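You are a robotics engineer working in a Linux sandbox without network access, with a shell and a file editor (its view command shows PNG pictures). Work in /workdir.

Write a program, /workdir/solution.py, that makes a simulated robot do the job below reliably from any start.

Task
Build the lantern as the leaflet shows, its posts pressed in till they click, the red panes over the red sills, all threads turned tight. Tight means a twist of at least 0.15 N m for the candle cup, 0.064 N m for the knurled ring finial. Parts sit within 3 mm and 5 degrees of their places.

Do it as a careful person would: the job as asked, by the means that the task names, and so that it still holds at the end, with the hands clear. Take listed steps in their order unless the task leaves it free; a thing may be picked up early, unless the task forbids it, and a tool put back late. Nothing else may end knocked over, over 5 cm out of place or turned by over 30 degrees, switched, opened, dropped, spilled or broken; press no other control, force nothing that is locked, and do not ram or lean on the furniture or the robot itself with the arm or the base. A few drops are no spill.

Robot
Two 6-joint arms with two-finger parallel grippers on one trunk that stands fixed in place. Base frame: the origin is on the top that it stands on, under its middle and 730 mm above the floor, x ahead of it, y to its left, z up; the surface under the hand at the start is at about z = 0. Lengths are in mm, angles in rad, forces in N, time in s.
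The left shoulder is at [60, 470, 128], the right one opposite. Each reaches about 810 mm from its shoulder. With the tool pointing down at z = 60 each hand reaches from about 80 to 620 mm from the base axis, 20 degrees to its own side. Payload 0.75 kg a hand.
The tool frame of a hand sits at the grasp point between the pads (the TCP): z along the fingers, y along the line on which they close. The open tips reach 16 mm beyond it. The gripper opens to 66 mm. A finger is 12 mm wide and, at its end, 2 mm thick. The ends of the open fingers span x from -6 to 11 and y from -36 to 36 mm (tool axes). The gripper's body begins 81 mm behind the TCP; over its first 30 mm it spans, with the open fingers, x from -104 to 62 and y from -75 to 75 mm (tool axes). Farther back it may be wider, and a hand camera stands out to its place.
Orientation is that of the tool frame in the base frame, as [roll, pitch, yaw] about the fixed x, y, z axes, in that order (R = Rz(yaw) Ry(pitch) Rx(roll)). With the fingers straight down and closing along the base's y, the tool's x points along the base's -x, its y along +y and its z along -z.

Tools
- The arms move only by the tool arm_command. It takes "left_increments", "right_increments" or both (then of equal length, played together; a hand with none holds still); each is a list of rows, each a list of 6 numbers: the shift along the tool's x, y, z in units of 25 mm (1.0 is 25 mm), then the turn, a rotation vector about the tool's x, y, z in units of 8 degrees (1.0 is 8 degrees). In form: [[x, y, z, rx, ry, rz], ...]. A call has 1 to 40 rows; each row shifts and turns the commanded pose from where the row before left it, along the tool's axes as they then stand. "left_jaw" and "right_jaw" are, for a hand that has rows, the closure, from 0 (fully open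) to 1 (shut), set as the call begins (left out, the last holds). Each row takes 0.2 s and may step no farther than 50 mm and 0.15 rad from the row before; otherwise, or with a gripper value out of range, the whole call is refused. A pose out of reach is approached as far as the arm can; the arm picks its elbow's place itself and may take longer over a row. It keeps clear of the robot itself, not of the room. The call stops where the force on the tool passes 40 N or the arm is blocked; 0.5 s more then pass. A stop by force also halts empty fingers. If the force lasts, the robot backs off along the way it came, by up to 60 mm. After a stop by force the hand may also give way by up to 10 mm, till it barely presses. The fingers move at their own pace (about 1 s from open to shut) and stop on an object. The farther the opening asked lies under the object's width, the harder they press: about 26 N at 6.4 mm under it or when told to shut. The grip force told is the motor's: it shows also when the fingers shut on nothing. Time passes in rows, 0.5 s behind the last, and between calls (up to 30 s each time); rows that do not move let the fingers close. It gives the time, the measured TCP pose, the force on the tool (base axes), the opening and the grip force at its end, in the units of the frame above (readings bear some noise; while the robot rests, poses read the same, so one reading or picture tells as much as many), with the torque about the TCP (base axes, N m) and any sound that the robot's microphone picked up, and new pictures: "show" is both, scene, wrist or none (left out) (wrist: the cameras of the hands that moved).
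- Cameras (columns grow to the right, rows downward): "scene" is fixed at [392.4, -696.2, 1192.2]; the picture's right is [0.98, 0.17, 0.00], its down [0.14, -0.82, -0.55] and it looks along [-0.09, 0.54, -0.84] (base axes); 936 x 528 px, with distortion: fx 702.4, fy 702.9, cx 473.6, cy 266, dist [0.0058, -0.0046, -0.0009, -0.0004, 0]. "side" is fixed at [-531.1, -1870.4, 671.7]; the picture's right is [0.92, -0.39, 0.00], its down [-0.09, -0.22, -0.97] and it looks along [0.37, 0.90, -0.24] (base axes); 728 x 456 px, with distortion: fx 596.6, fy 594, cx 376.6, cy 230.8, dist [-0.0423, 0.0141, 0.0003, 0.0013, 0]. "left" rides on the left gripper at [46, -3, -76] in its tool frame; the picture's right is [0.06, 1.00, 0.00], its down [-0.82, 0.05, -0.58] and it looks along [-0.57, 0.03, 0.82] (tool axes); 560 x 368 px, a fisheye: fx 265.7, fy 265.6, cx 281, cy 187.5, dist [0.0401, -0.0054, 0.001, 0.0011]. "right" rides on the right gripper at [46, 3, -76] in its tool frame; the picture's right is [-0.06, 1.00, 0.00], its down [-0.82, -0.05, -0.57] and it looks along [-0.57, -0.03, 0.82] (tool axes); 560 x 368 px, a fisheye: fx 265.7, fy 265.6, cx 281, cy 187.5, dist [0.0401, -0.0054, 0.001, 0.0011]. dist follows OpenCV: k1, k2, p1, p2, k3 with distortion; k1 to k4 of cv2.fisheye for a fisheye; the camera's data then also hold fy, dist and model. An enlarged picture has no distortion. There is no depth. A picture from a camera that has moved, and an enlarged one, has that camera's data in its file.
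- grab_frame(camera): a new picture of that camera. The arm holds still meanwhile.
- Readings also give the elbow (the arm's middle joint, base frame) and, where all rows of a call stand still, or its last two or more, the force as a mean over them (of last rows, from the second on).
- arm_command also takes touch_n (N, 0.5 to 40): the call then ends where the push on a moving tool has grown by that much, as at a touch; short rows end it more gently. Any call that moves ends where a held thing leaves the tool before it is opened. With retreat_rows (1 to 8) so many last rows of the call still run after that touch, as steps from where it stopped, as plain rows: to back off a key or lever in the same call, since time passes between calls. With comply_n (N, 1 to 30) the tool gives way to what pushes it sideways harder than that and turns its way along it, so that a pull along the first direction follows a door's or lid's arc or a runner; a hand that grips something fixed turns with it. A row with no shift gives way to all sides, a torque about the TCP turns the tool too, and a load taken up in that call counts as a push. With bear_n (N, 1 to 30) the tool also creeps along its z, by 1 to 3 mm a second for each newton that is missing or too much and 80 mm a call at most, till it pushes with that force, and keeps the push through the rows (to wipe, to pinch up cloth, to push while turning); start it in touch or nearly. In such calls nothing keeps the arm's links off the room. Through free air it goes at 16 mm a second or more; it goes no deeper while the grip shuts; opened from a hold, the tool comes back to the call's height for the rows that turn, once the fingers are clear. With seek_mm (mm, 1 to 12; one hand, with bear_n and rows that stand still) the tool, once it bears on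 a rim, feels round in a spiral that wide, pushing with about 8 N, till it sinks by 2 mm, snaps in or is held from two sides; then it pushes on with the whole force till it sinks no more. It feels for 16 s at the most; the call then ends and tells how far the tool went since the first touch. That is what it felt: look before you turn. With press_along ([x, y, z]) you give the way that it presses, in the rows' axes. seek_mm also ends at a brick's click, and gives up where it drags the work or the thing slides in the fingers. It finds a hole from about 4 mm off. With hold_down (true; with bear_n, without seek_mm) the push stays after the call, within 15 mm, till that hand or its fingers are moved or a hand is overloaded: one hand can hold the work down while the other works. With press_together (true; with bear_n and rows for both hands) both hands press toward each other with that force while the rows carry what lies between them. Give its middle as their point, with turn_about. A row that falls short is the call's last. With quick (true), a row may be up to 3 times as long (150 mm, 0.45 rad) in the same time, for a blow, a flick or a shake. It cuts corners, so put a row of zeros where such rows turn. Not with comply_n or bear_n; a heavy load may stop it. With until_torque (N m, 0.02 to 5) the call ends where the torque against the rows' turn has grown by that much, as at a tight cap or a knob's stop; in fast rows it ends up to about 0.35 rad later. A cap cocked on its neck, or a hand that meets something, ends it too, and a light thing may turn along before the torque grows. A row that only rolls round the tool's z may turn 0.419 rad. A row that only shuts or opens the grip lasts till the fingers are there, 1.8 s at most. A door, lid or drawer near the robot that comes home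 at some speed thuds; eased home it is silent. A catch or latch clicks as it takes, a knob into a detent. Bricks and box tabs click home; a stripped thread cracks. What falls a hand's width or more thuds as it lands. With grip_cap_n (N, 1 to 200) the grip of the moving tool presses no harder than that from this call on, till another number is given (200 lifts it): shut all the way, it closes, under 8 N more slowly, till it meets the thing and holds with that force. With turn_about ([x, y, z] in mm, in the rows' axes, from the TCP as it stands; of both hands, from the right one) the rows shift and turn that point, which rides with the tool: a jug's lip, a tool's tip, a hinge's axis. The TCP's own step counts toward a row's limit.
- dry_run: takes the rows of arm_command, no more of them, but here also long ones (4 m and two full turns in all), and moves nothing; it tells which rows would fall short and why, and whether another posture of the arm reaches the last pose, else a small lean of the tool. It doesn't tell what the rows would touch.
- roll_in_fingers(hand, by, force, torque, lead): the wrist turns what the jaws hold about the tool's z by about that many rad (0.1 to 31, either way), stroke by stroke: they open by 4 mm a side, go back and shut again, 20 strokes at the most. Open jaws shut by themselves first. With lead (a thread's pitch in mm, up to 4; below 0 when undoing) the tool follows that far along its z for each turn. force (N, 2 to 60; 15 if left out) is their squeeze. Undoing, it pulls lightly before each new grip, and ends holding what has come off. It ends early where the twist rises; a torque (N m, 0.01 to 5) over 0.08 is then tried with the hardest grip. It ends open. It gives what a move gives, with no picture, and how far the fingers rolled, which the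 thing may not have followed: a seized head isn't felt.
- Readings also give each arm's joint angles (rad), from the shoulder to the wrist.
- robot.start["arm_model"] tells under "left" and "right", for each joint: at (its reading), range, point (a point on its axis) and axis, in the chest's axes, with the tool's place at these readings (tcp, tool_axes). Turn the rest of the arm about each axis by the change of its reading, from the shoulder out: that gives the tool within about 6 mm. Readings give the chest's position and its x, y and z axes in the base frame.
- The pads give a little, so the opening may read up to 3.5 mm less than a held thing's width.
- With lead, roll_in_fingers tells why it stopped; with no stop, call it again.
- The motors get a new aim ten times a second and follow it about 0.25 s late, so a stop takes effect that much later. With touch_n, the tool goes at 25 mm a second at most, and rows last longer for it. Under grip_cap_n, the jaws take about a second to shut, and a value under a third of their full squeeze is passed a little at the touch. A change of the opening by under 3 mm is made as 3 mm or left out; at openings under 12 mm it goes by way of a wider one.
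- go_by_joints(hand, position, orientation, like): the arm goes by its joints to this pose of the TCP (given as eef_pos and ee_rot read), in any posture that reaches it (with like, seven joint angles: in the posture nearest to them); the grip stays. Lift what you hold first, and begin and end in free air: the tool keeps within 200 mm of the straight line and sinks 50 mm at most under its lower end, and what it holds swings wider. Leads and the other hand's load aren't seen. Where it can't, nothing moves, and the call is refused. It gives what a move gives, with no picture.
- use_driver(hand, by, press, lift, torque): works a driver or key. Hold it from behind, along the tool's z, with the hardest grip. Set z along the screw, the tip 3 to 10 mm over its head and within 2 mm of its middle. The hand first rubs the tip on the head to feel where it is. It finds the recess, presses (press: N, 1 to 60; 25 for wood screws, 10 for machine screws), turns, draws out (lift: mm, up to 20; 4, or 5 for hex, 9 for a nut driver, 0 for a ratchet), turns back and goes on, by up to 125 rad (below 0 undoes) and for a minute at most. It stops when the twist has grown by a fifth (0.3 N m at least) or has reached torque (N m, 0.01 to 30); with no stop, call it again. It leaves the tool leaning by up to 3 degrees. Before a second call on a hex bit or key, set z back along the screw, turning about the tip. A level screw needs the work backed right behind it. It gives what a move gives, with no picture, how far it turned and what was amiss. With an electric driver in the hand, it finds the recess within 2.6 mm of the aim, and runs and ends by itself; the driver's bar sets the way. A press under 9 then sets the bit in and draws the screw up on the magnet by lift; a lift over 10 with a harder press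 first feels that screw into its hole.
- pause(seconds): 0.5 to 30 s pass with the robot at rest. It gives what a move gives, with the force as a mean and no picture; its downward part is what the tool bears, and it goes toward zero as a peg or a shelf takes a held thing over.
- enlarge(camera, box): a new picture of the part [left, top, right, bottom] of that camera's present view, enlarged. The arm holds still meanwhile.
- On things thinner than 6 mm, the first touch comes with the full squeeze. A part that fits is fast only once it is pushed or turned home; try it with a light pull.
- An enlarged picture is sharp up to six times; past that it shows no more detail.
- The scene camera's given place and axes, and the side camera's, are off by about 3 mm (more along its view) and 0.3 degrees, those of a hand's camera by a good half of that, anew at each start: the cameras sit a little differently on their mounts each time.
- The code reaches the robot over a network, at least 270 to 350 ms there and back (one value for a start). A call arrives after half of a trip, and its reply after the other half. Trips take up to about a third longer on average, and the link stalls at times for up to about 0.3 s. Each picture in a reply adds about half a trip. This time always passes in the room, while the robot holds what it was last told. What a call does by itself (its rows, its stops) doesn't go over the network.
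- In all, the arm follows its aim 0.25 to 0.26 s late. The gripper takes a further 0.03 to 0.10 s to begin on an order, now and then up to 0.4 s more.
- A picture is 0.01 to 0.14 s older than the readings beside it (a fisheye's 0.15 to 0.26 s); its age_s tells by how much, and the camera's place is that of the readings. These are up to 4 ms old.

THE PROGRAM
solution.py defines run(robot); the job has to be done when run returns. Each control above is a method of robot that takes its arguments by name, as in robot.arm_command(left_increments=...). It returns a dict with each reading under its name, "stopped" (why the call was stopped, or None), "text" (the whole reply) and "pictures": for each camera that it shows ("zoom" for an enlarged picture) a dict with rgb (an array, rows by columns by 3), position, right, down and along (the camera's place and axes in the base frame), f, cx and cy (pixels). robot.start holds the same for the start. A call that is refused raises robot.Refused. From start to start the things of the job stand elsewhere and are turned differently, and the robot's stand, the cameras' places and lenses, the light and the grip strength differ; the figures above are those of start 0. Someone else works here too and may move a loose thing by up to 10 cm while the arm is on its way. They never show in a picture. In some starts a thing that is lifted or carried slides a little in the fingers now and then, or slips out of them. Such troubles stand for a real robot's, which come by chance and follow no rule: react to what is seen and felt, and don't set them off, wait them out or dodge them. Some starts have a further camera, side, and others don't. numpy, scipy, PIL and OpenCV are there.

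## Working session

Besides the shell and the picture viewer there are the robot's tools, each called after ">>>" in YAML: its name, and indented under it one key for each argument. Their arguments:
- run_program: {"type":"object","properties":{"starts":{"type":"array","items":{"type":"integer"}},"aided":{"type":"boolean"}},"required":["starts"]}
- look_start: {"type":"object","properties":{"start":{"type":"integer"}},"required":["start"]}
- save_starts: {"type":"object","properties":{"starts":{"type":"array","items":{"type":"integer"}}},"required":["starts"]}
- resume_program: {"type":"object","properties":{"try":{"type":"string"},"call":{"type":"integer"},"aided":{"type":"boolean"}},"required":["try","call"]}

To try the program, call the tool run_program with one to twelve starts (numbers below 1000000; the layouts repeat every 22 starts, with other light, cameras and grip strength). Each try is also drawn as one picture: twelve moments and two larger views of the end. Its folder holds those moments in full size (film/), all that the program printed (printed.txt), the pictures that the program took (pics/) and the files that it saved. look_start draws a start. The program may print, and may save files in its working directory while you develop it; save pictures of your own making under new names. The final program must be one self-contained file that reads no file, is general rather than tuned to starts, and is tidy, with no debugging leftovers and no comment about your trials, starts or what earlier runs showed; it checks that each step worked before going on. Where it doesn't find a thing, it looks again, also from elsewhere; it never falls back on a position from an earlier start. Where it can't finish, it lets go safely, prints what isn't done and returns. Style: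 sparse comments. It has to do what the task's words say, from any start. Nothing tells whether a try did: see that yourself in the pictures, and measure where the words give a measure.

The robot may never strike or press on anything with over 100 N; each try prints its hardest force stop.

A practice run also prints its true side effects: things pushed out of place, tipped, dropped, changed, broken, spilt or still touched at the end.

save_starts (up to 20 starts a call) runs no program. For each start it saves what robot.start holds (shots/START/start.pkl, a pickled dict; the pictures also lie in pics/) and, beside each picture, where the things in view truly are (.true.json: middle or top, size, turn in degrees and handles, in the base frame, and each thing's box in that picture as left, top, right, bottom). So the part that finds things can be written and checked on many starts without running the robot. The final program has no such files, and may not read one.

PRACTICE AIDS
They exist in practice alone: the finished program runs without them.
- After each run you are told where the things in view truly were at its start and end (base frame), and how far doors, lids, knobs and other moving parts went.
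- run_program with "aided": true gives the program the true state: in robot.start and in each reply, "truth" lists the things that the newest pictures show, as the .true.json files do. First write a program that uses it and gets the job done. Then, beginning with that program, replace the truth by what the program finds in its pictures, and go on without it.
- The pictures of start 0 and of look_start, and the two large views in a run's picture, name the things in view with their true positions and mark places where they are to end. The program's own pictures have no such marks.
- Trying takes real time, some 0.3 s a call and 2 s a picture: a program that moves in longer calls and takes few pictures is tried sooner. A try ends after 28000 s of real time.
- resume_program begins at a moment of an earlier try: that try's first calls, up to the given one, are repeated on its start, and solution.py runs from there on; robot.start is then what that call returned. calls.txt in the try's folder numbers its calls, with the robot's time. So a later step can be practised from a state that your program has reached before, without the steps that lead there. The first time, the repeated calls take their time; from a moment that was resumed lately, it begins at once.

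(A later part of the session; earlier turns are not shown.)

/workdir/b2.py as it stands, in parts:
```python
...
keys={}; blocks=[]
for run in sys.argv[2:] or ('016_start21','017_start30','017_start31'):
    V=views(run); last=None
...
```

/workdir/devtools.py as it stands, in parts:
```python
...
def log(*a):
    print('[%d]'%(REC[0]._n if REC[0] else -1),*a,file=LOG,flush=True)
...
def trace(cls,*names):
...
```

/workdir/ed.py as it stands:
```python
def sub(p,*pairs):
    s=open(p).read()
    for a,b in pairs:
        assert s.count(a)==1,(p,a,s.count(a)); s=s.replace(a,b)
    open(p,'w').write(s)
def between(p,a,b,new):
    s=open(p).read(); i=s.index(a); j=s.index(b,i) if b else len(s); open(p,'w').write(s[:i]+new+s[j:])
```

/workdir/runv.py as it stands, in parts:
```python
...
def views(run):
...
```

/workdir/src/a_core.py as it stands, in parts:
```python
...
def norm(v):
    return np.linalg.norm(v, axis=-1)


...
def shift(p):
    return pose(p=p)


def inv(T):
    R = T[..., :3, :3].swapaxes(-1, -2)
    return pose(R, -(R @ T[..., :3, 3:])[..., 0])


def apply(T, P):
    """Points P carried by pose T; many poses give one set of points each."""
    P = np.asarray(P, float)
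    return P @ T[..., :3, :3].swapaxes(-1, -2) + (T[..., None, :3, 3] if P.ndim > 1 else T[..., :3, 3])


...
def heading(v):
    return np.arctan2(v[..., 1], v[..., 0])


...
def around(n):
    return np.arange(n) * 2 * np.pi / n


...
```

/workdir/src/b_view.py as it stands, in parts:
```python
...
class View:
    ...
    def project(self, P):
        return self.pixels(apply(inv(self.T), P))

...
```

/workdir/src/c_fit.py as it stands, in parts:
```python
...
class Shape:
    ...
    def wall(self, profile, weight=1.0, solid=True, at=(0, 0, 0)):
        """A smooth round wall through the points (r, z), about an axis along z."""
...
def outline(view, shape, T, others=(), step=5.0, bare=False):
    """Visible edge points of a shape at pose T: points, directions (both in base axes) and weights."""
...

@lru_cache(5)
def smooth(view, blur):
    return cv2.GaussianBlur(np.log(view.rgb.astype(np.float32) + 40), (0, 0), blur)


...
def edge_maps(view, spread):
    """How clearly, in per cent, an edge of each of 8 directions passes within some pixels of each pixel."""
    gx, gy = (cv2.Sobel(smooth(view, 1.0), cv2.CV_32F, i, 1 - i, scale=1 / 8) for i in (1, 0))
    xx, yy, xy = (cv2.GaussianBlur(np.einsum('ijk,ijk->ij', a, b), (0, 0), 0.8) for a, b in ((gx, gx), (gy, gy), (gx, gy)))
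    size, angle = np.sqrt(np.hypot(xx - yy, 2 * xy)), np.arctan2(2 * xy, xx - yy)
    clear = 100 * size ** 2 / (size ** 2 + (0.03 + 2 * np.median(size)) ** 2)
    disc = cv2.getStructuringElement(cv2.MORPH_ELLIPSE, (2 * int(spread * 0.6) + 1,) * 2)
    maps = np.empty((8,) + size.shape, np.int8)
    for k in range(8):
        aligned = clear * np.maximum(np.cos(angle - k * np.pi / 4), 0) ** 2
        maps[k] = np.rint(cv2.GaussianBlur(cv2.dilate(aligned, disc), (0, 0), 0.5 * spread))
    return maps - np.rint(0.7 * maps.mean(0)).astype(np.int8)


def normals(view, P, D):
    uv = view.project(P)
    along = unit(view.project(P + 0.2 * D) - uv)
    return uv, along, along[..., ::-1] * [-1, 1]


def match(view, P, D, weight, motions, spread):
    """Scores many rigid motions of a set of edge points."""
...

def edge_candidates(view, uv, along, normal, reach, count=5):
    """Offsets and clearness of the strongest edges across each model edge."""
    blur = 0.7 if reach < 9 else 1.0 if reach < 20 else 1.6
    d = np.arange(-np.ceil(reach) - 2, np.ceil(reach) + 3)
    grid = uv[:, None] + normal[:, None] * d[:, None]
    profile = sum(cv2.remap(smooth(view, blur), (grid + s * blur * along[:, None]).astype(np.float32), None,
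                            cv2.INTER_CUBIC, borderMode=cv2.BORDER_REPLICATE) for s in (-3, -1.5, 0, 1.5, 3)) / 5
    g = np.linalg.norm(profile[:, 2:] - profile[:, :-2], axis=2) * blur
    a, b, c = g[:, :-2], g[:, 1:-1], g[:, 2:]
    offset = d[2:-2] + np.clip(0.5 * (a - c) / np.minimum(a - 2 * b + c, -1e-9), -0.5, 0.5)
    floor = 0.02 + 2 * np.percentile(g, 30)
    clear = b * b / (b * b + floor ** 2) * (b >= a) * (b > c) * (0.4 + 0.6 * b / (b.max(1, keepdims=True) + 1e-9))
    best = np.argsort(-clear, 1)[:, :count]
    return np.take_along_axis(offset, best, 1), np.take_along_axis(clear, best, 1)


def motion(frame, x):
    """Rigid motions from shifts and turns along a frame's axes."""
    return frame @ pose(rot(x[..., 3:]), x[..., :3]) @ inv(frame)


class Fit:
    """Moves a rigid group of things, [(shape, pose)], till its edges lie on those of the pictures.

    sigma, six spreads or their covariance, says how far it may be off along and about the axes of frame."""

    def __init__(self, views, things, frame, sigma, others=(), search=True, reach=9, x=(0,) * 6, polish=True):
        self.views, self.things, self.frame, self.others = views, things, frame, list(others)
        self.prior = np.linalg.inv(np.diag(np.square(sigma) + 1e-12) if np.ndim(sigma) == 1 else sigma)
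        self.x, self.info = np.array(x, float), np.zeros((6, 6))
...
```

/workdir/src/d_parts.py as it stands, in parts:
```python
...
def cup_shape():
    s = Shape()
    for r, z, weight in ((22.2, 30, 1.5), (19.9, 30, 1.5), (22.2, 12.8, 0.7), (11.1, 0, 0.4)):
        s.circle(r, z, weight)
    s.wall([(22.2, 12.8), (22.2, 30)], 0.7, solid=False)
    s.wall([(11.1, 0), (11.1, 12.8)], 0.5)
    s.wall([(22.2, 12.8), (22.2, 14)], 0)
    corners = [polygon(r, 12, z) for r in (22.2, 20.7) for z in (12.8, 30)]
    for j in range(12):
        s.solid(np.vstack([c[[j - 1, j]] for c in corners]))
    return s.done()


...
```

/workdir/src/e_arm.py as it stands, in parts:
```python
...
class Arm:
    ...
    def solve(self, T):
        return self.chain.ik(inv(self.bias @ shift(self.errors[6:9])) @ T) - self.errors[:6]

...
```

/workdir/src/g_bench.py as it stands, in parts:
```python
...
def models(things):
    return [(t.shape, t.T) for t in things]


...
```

View /workdir/v/a.png

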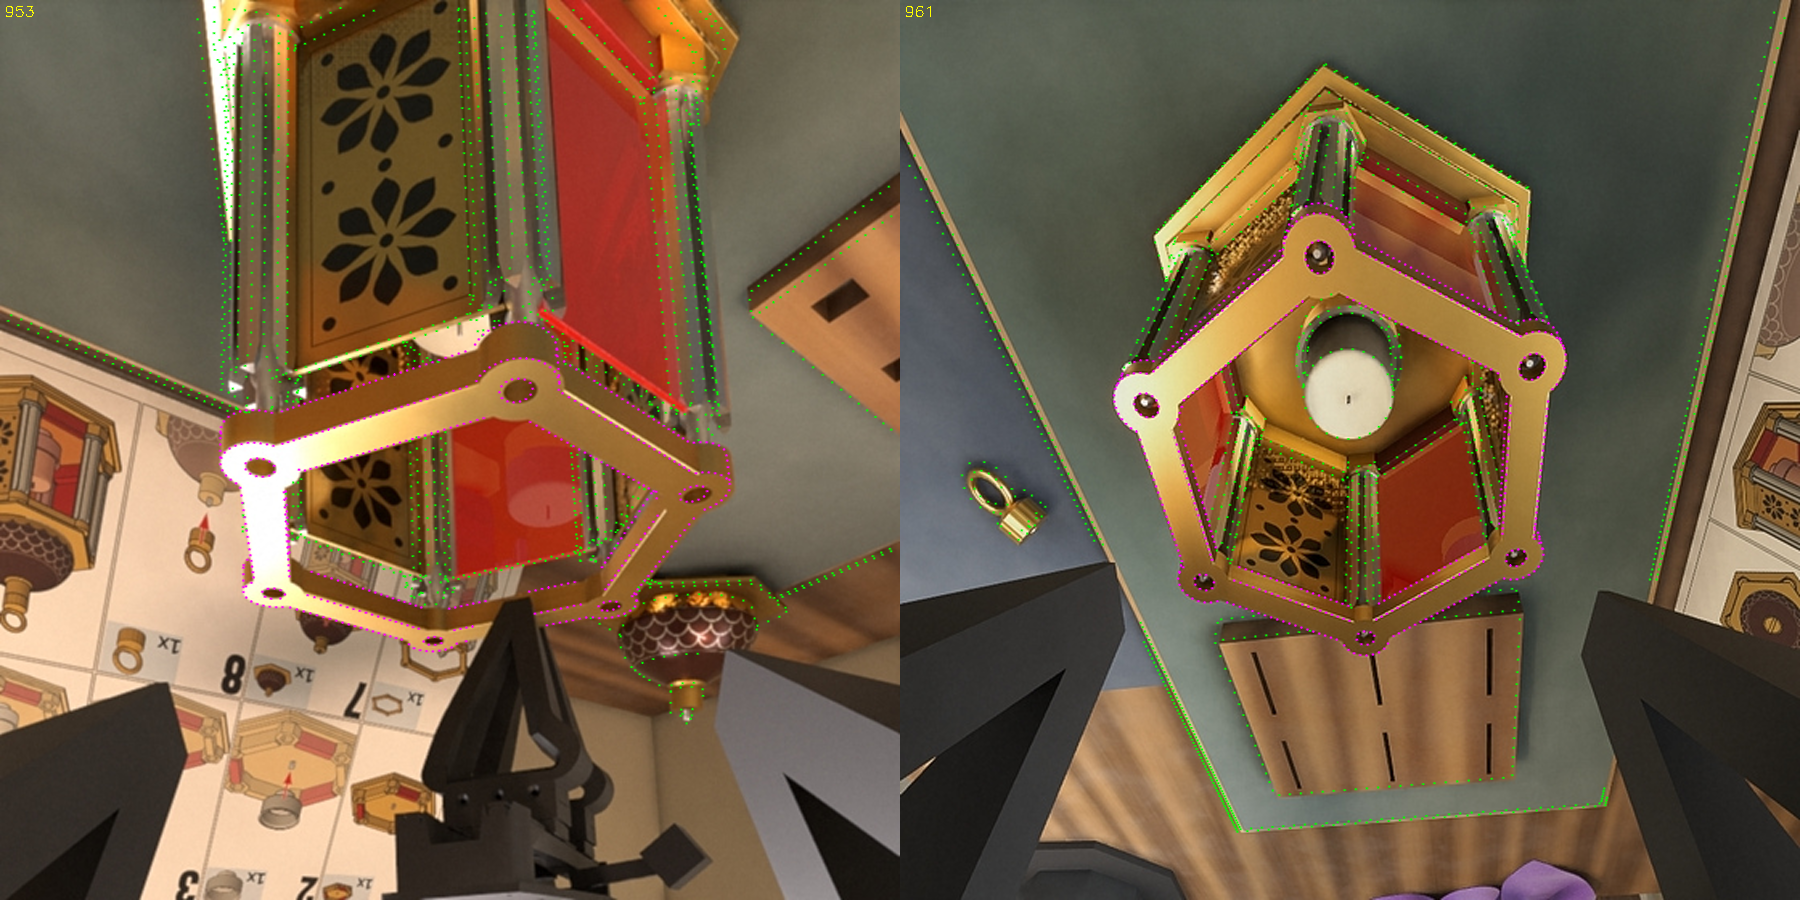

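```bash
cd /workdir && export OMP_NUM_THREADS=1 OPENBLAS_NUM_THREADS=1; mkdir -p old/src2 && cp src/*.py old/src2/; python - <<'EOF'
from ed import *
between('src/c_fit.py','class Fit:',None,'''def covariance(sigma):
    return np.diag(np.square(sigma)) if np.ndim(sigma) == 1 else sigma


class Fit:
    """Moves a rigid group of things, [(shape, pose)], till its edges lie on those of one or two pictures.

    sigma says how far it may be off along and about the axes of frame: six spreads, or their covariance.
    A second picture takes six more, for how far the group may stand from where the first one shows it."""

    def __init__(self, views, things, frame, sigma, others=(), search=True, effort=3):
        self.views, self.things, self.frame, self.others = views, things, frame, list(others)
        self.prior, self.random = np.linalg.inv(covariance(sigma)), np.random.default_rng(0)
        self.links = np.kron(np.tri(len(views)), np.eye(6)).reshape(len(views), 6, -1)
        self.x, self.info = np.zeros(len(self.prior)), 0 * self.prior
        self.score = self.proof = self.count = 0
        if search:
            self.search()
        for reach, width, rounds in ((14, 2.4, effort), (7, 1.4, effort // 2), (3, 0.8, 0)):
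            self.refine(reach, width, rounds)
        self.M = motion(frame, self.links[-1] @ self.x)
        self.T = self.M @ things[0][1]
        self.cov = np.linalg.inv(self.info + self.prior)

    def samples(self, step, most):
        """For each picture: edge points, directions, weights, and pixels across each edge for each unit of motion."""
        R = self.frame[:3, :3]
        for view, link in zip(self.views, self.links):
            x = link @ self.x
            things = [(s, motion(self.frame, x) @ T) for s, T in self.things]
            P, D, w = map(np.concatenate, zip(*[outline(view, s, T, things + self.others, step) for s, T in things]))
            if len(P) > 2:
                pick = self.random.permutation(len(P))[:most]
                P, D, w = P[pick], D[pick], w[pick]
                uv, _, normal = normals(view, P, D)
                g = np.stack([((view.project(P + 0.1 * e) - uv) * normal).sum(1) / 0.1 for e in np.eye(3)], 1)
                yield view, link, P, D, w, np.c_[g @ R, np.cross(P - self.frame[:3, 3] - R @ x[:3], g) @ R] @ link

    def scatter(self, X, cov, count):
        steps = self.random.normal(size=(count, len(cov))) @ np.linalg.cholesky(cov).T
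        return np.vstack([X, X[self.random.integers(len(X), size=count)] + steps])

    def search(self):
        """Tries many motions at random, from coarse to fine."""
        sets = list(self.samples(6, 260 // len(self.views)))
        if not sets:
            return
        J = np.vstack([s[-1] for s in sets])
        H, total = J.T @ J / len(J), sum(s[-2].sum() for s in sets)
        X, cov = self.x[None], 1.7 * np.linalg.inv(self.prior)
        spread = np.sqrt(np.trace(H @ cov))
        for tolerance in [t for t in (16, 10, 6, 4) if t < 0.6 * spread] + [2.5, 2.5]:
            X = self.scatter(X, cov, 1500)
            score = sum(match(v, P, D, w, motion(self.frame, X @ link.T), tolerance) for v, link, P, D, w, _ in sets)
            X = X[np.argsort(0.004 * (X @ self.prior * X).sum(1) - score / total)[:25]]
            cov = np.linalg.inv(H / (0.3 * tolerance) ** 2 + 4 * self.prior)
        self.x = X[0]

    def refine(self, reach, width, rounds):
        """Draws the edges to the nearest in the pictures; close parallel ones mislead, hence rounds of many starts."""
        rows = []
        for view, _, P, D, w, J in self.samples(5, 400 if rounds else 3000):
            uv, along, normal = normals(view, P, D)
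            rows.append((J, w, heading(normal)) + edge_candidates(view, uv, along, normal, reach))
        if not rows:
            return
        J, w, slant, offset, clear = (np.concatenate(v).astype(np.float32) for v in zip(*rows))
        offset, clear, n = offset.T[:, None], clear.T[:, None], len(self.x)
        squares = (J[:, :, None] * J[:, None]).reshape(len(J), -1).astype(float)

        def nearness(X, s):
            return clear * np.exp(np.maximum(np.float32(-0.5 / s ** 2) * (offset - np.float32(X - self.x) @ J.T) ** 2, -30))

        X = np.array([self.x, 0 * self.x] if rounds else [self.x])
        for turn in range(max(rounds, 1)):
            X = self.scatter(X, np.linalg.inv(J.T @ J / len(J) * ((4 + 2 * turn) / reach) ** 2 + self.prior), 60 * bool(rounds))
            for s in np.geomspace(width, 0.5 * width, 6):
                near = nearness(X, s)
                found = near.sum(0) + 1e-12
                k = w * found / (found + 0.12) / (12 * s * s)
                info = (k @ squares).reshape(-1, n, n)
                pull = (k * (near * offset).sum(0) / found) @ J - self.prior @ self.x
                X = self.x + np.linalg.solve(info + self.prior, pull[..., None])[..., 0]
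            met = np.minimum(1.5 * nearness(X, 1.0).max(0), 1)
            order = np.unique(np.round((X @ self.prior * X).sum(1) - met @ w / 3, 1), return_index=True)[1]
            X, met, self.info = X[order[:6]], met[order[0]], info[order[0]]
        self.x, self.score, self.count = X[0], met @ w / w.sum(), len(w)
        sectors = w[:, None] * np.cos(slant[:, None] - around(6) / 2) ** 8
        self.proof = (met @ sectors / (sectors.sum(0) + 2)).min()
''')
sub('src/c_fit.py',
("normal, reach, count=5):","normal, reach):"),
("    blur = 0.7 if reach < 9 else 1.0 if reach < 20 else 1.6\n    d = np.arange(-np.ceil(reach) - 2, np.ceil(reach) + 3)\n    grid = uv[:, None] + normal[:, None] * d[:, None]\n",
 "    d = np.arange(-reach - 2, reach + 3)\n    across = uv[:, None] + normal[:, None] * d[:, None]\n"),
("smooth(view, blur), (grid + s * blur * along[:, None])","smooth(view), (across + s * along[:, None])"),
("for s in (-3, -1.5, 0, 1.5, 3)) / 5","for s in range(-2, 3)) / 5"),
("axis=2) * blur\n","axis=2) * 0.7 / (profile.mean((1, 2))[:, None] + 40)\n"),
("[:, :count]","[:, :2 + reach // 3]"),
('''@lru_cache(5)
def smooth(view, blur):
    return cv2.GaussianBlur(np.log(view.rgb.astype(np.float32) + 40), (0, 0), blur)
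''','''@lru_cache(3)
def smooth(view):
    return cv2.GaussianBlur(view.rgb.astype(np.float32), (0, 0), 0.7)
'''),
("    gx, gy = (cv2.Sobel(smooth(view, 1.0), cv2","    image = cv2.GaussianBlur(np.log(smooth(view) + 40), (0, 0), 0.7)\n    gx, gy = (cv2.Sobel(image, cv2"),
)
sub('src/d_parts.py',("((22.2, 30, 1.5), (19.9, 30, 1.5), (22.2, 12.8, 0.7), (11.1, 0, 0.4))","((22.5, 30, 1.5), (20.1, 30, 1.5), (21.55, 12, 0.7), (11, 0, 0.4))"),
("s.wall([(22.2, 12.8), (22.2, 30)], 0.7, solid=False)","s.wall([(21.55, 12), (21.55, 28)], 0.7, solid=False)"),
("s.wall([(11.1, 0), (11.1, 12.8)], 0.5)","s.wall([(11, 0), (11, 12)], 0.5)"),
("s.wall([(22.2, 12.8), (22.2, 14)], 0)","s.wall([(21.55, 12), (21.55, 14)], 0)"),
("for r in (22.2, 20.7) for z in (12.8, 30)","for r in (21.7, 20.7) for z in (12, 30)"))
EOF
cat > b3.py <<'EOF'
from runv import *
rng=np.random.default_rng(1); out=[]
for run in ('016_start21','017_start30','017_start31'):
  V=views(run); last=None
  for n,v in V.items():
    built=[t for t in v.things if t.placed]; rest=[t for t in v.things if not t.placed]
    sig=(v.cam,len(built),tuple(np.round(v.T[:3,3]/15)))
    if not v.zoom or n<63 or sig==last: continue
    last=sig; fr=shift(apply(v.T,[0,20,85])); sg=np.repeat([2.2,.01],3); res=[]; T0=v.T; c=built[0].T[:3,3]+[0,0,80]
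    for k in range(5):
        v.T=motion(fr,rng.normal(size=6)*sg*.6*(k>0))@T0; t=time.time()
        f=Fit([v],models(built),fr,sg,models(rest),search=int(sys.argv[1]),effort=int(sys.argv[2])); res.append((f.score,apply(T0@inv(v.T)@f.M,c)-c,time.time()-t))
    best=max(res,key=lambda r:r[0]); d=[norm(r[1]-best[1]) for r in res]; out+=[(x,r[2]) for x,r in zip(d,res)]
    if max(d)>.6 or norm(best[1])>.8: print(run,n,len(built),'best %.2f'%best[0],best[1].round(1),' '.join('%.1f:%.2f'%(x,r[0]) for x,r in zip(d,res)))
out=np.array(out); print(len(out),'bad',(out[:,0]>.6).mean(),'time',out[:,1].mean())
EOF
(python b3.py 0 3 > o1.txt & python b3.py 1 3 > o2.txt; wait); cat o1.txt o2.txt
```

```text
016_start21 301 5 best 0.79 [ 1.6  2.  -2.7] 0.0:0.79 6.6:0.27 3.8:0.32 0.0:0.78 5.8:0.28
016_start21 331 5 best 0.81 [ 0.   0.  -0.1] 0.0:0.80 0.0:0.80 2.5:0.31 3.1:0.49 0.0:0.81
016_start21 428 8 best 0.77 [-1.  -1.7  1.3] 0.6:0.77 0.0:0.77 0.8:0.76 0.2:0.77 0.2:0.77
016_start21 731 14 best 0.75 [-0.   0.1 -0. ] 0.1:0.75 0.9:0.74 0.8:0.73 0.0:0.75 0.0:0.75
016_start21 909 17 best 0.72 [0.5 2.5 0.5] 0.0:0.72 0.3:0.71 0.2:0.72 0.1:0.71 0.6:0.69
017_start30 78 1 best 0.85 [ 0.  0. -0.] 0.0:0.84 4.6:0.33 0.0:0.83 0.0:0.84 0.0:0.85
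017_start30 170 1 best 0.93 [-0. -0. -0.] 0.0:0.92 0.0:0.93 5.2:0.43 6.4:0.38 0.0:0.92
017_start30 174 2 best 0.00 [-0. -0.  0.] 0.0:0.00 2.0:0.00 3.1:0.00 4.5:0.00 3.9:0.00
017_start30 215 3 best 0.83 [-0.4 -0.3  0.3] 0.0:0.83 0.0:0.83 2.8:0.37 4.6:0.34 0.0:0.82
017_start30 247 3 best 0.81 [-0.9 -0.5  0.6] 0.0:0.81 0.1:0.79 0.0:0.81 0.0:0.81 0.0:0.79
017_start30 263 4 best 0.78 [-0.3 -0.8  0.5] 0.0:0.78 4.2:0.39 0.1:0.77 5.1:0.46 0.1:0.76
017_start30 270 4 best 0.77 [-0.2 -0.7  0.4] 0.0:0.77 5.2:0.48 0.1:0.76 0.1:0.77 4.1:0.45
017_start30 300 5 best 0.89 [0.  0.  0.1] 0.0:0.89 0.0:0.89 2.9:0.41 1.4:0.80 1.7:0.78
017_start30 336 5 best 0.88 [ 1.6 -0.7 -1.5] 0.1:0.87 0.0:0.88 0.1:0.87 0.1:0.87 1.2:0.59
017_start30 345 5 best 0.86 [ 0.1  0.3 -0.1] 0.0:0.86 3.1:0.44 0.5:0.80 0.0:0.86 0.2:0.85
017_start30 358 6 best 0.83 [-0.1 -0.2  0.2] 0.1:0.81 0.1:0.82 0.1:0.82 5.6:0.32 0.0:0.83
017_start30 396 7 best 0.86 [ 0.1  0.1 -0.2] 0.1:0.85 0.0:0.85 2.2:0.38 0.0:0.86 1.9:0.57
017_start30 432 8 best 0.83 [-0. -0.  0.] 0.1:0.81 0.2:0.81 0.1:0.82 0.0:0.83 1.0:0.64
017_start30 945 15 best 0.80 [-2.4  1.9 -0.6] 0.0:0.79 0.0:0.80 0.0:0.79 0.0:0.79 0.0:0.79
017_start30 959 15 best 0.84 [-5.4 -3.6  4.3] 0.3:0.79 0.0:0.84 7.9:0.63 2.1:0.73 2.0:0.69
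017_start30 961 15 best 0.70 [-0.   0.  -0.2] 0.1:0.68 0.3:0.67 0.6:0.68 0.1:0.67 0.0:0.70
017_start30 976 16 best 0.79 [-5.2 -3.3  4.6] 0.1:0.79 7.7:0.66 0.0:0.78 0.0:0.79 7.5:0.66
017_start30 1263 16 best 0.78 [ 0.2 -0.1  1.1] 0.0:0.78 0.3:0.76 0.1:0.77 0.2:0.78 0.4:0.76
017_start30 1290 17 best 0.83 [0.1 0.3 0.2] 0.0:0.83 0.0:0.83 0.0:0.82 0.1:0.81 4.2:0.28
017_start31 169 1 best 0.88 [0. 0. 0.] 0.0:0.87 0.0:0.88 0.0:0.88 0.0:0.88 5.3:0.33
017_start31 235 1 best 0.26 [ 1.1 -0.8  1.6] 0.0:0.26 6.4:0.24 4.8:0.19 4.8:0.24 3.0:0.25
017_start31 243 1 best 0.78 [ 0.  -0.2  0.3] 0.1:0.75 0.1:0.76 0.0:0.78 7.9:0.36 0.1:0.75
017_start31 281 2 best 0.82 [-0.2 -0.3  0.6] 0.1:0.82 0.0:0.82 1.5:0.78 0.0:0.82 0.1:0.82
017_start31 313 3 best 0.75 [-0.   0.3 -0.2] 0.6:0.75 0.0:0.75 0.4:0.73 2.6:0.45 0.3:0.73
017_start31 350 4 best 0.80 [-0.4 -0.7  2.6] 0.0:0.80 6.6:0.38 4.9:0.47 0.0:0.80 4.7:0.42
017_start31 420 6 best 0.82 [0.1 0.1 0. ] 0.0:0.82 0.0:0.82 0.0:0.82 4.8:0.36 0.1:0.82
017_start31 619 10 best 0.79 [ 0.1 -0.1  0.1] 0.0:0.78 5.6:0.69 0.1:0.78 0.0:0.78 0.0:0.79
017_start31 681 11 best 0.87 [-0.  0.  0.] 0.1:0.86 0.1:0.86 0.0:0.87 4.8:0.54 0.1:0.84
017_start31 722 11 best 0.85 [ 0.4 -0.3  0.3] 0.1:0.84 1.3:0.83 0.0:0.85 0.2:0.84 0.1:0.85
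017_start31 726 11 best 0.85 [0.8 1.1 0. ] 0.1:0.82 0.3:0.82 0.0:0.85 0.3:0.83 0.1:0.82
390 bad 0.13846153846153847 time 0.12356164883344602
016_start21 301 5 best 0.80 [ 1.6  2.  -2.7] 0.0:0.79 0.0:0.80 0.0:0.78 0.0:0.78 0.0:0.78
016_start21 428 8 best 0.78 [-1.  -1.8  1.4] 0.0:0.77 0.0:0.78 0.2:0.77 0.2:0.77 0.1:0.77
016_start21 731 14 best 0.76 [-0.  -0.1 -0.1] 0.1:0.76 0.8:0.74 0.0:0.76 0.1:0.75 0.1:0.75
016_start21 909 17 best 0.72 [0.5 2.5 0.5] 0.0:0.72 0.2:0.71 0.0:0.71 0.3:0.71 0.3:0.70
017_start30 174 2 best 0.00 [-0. -0.  0.] 0.0:0.00 2.0:0.00 3.1:0.00 4.5:0.00 3.9:0.00
017_start30 247 3 best 0.81 [-0.9 -0.5  0.6] 0.0:0.80 0.0:0.79 0.0:0.81 0.0:0.80 0.0:0.79
017_start30 263 4 best 0.81 [ 0.  -0.1  0.1] 0.9:0.77 0.0:0.81 0.9:0.77 0.7:0.80 0.9:0.76
017_start30 336 5 best 0.88 [ 1.6 -0.7 -1.4] 0.0:0.87 0.0:0.87 0.1:0.86 0.1:0.88 0.0:0.88
017_start30 945 15 best 0.80 [-2.4  1.9 -0.5] 0.0:0.79 0.0:0.79 0.0:0.79 0.0:0.79 0.0:0.80
017_start30 959 15 best 0.84 [-5.4 -3.6  4.2] 0.3:0.80 0.0:0.84 7.8:0.63 8.1:0.61 1.9:0.68
017_start30 976 16 best 0.79 [-5.2 -3.3  4.6] 0.0:0.79 7.8:0.65 0.0:0.78 0.0:0.79 0.1:0.78
017_start30 994 16 best 0.70 [ 0.1 -0.1  0.4] 0.0:0.70 0.2:0.69 0.0:0.70 0.1:0.69 1.0:0.69
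017_start30 1263 16 best 0.79 [ 0.2 -0.1  1.1] 0.0:0.79 0.5:0.77 0.1:0.78 0.1:0.78 0.7:0.75
017_start31 235 1 best 0.27 [-2.   4.7  6.7] 8.1:0.26 11.4:0.26 8.1:0.26 0.0:0.27 1.4:0.27
017_start31 281 2 best 0.83 [-0.1 -0.3  0.6] 0.6:0.80 0.7:0.81 0.1:0.82 0.0:0.83 0.1:0.82
017_start31 350 4 best 0.80 [-0.4 -0.7  2.6] 0.0:0.80 0.0:0.80 0.3:0.79 0.0:0.80 0.0:0.80
017_start31 726 11 best 0.85 [ 0.8  1.1 -0. ] 0.1:0.82 0.4:0.82 0.0:0.85 0.3:0.82 0.1:0.81
390 bad 0.05128205128205128 time 0.2757870845305614
```

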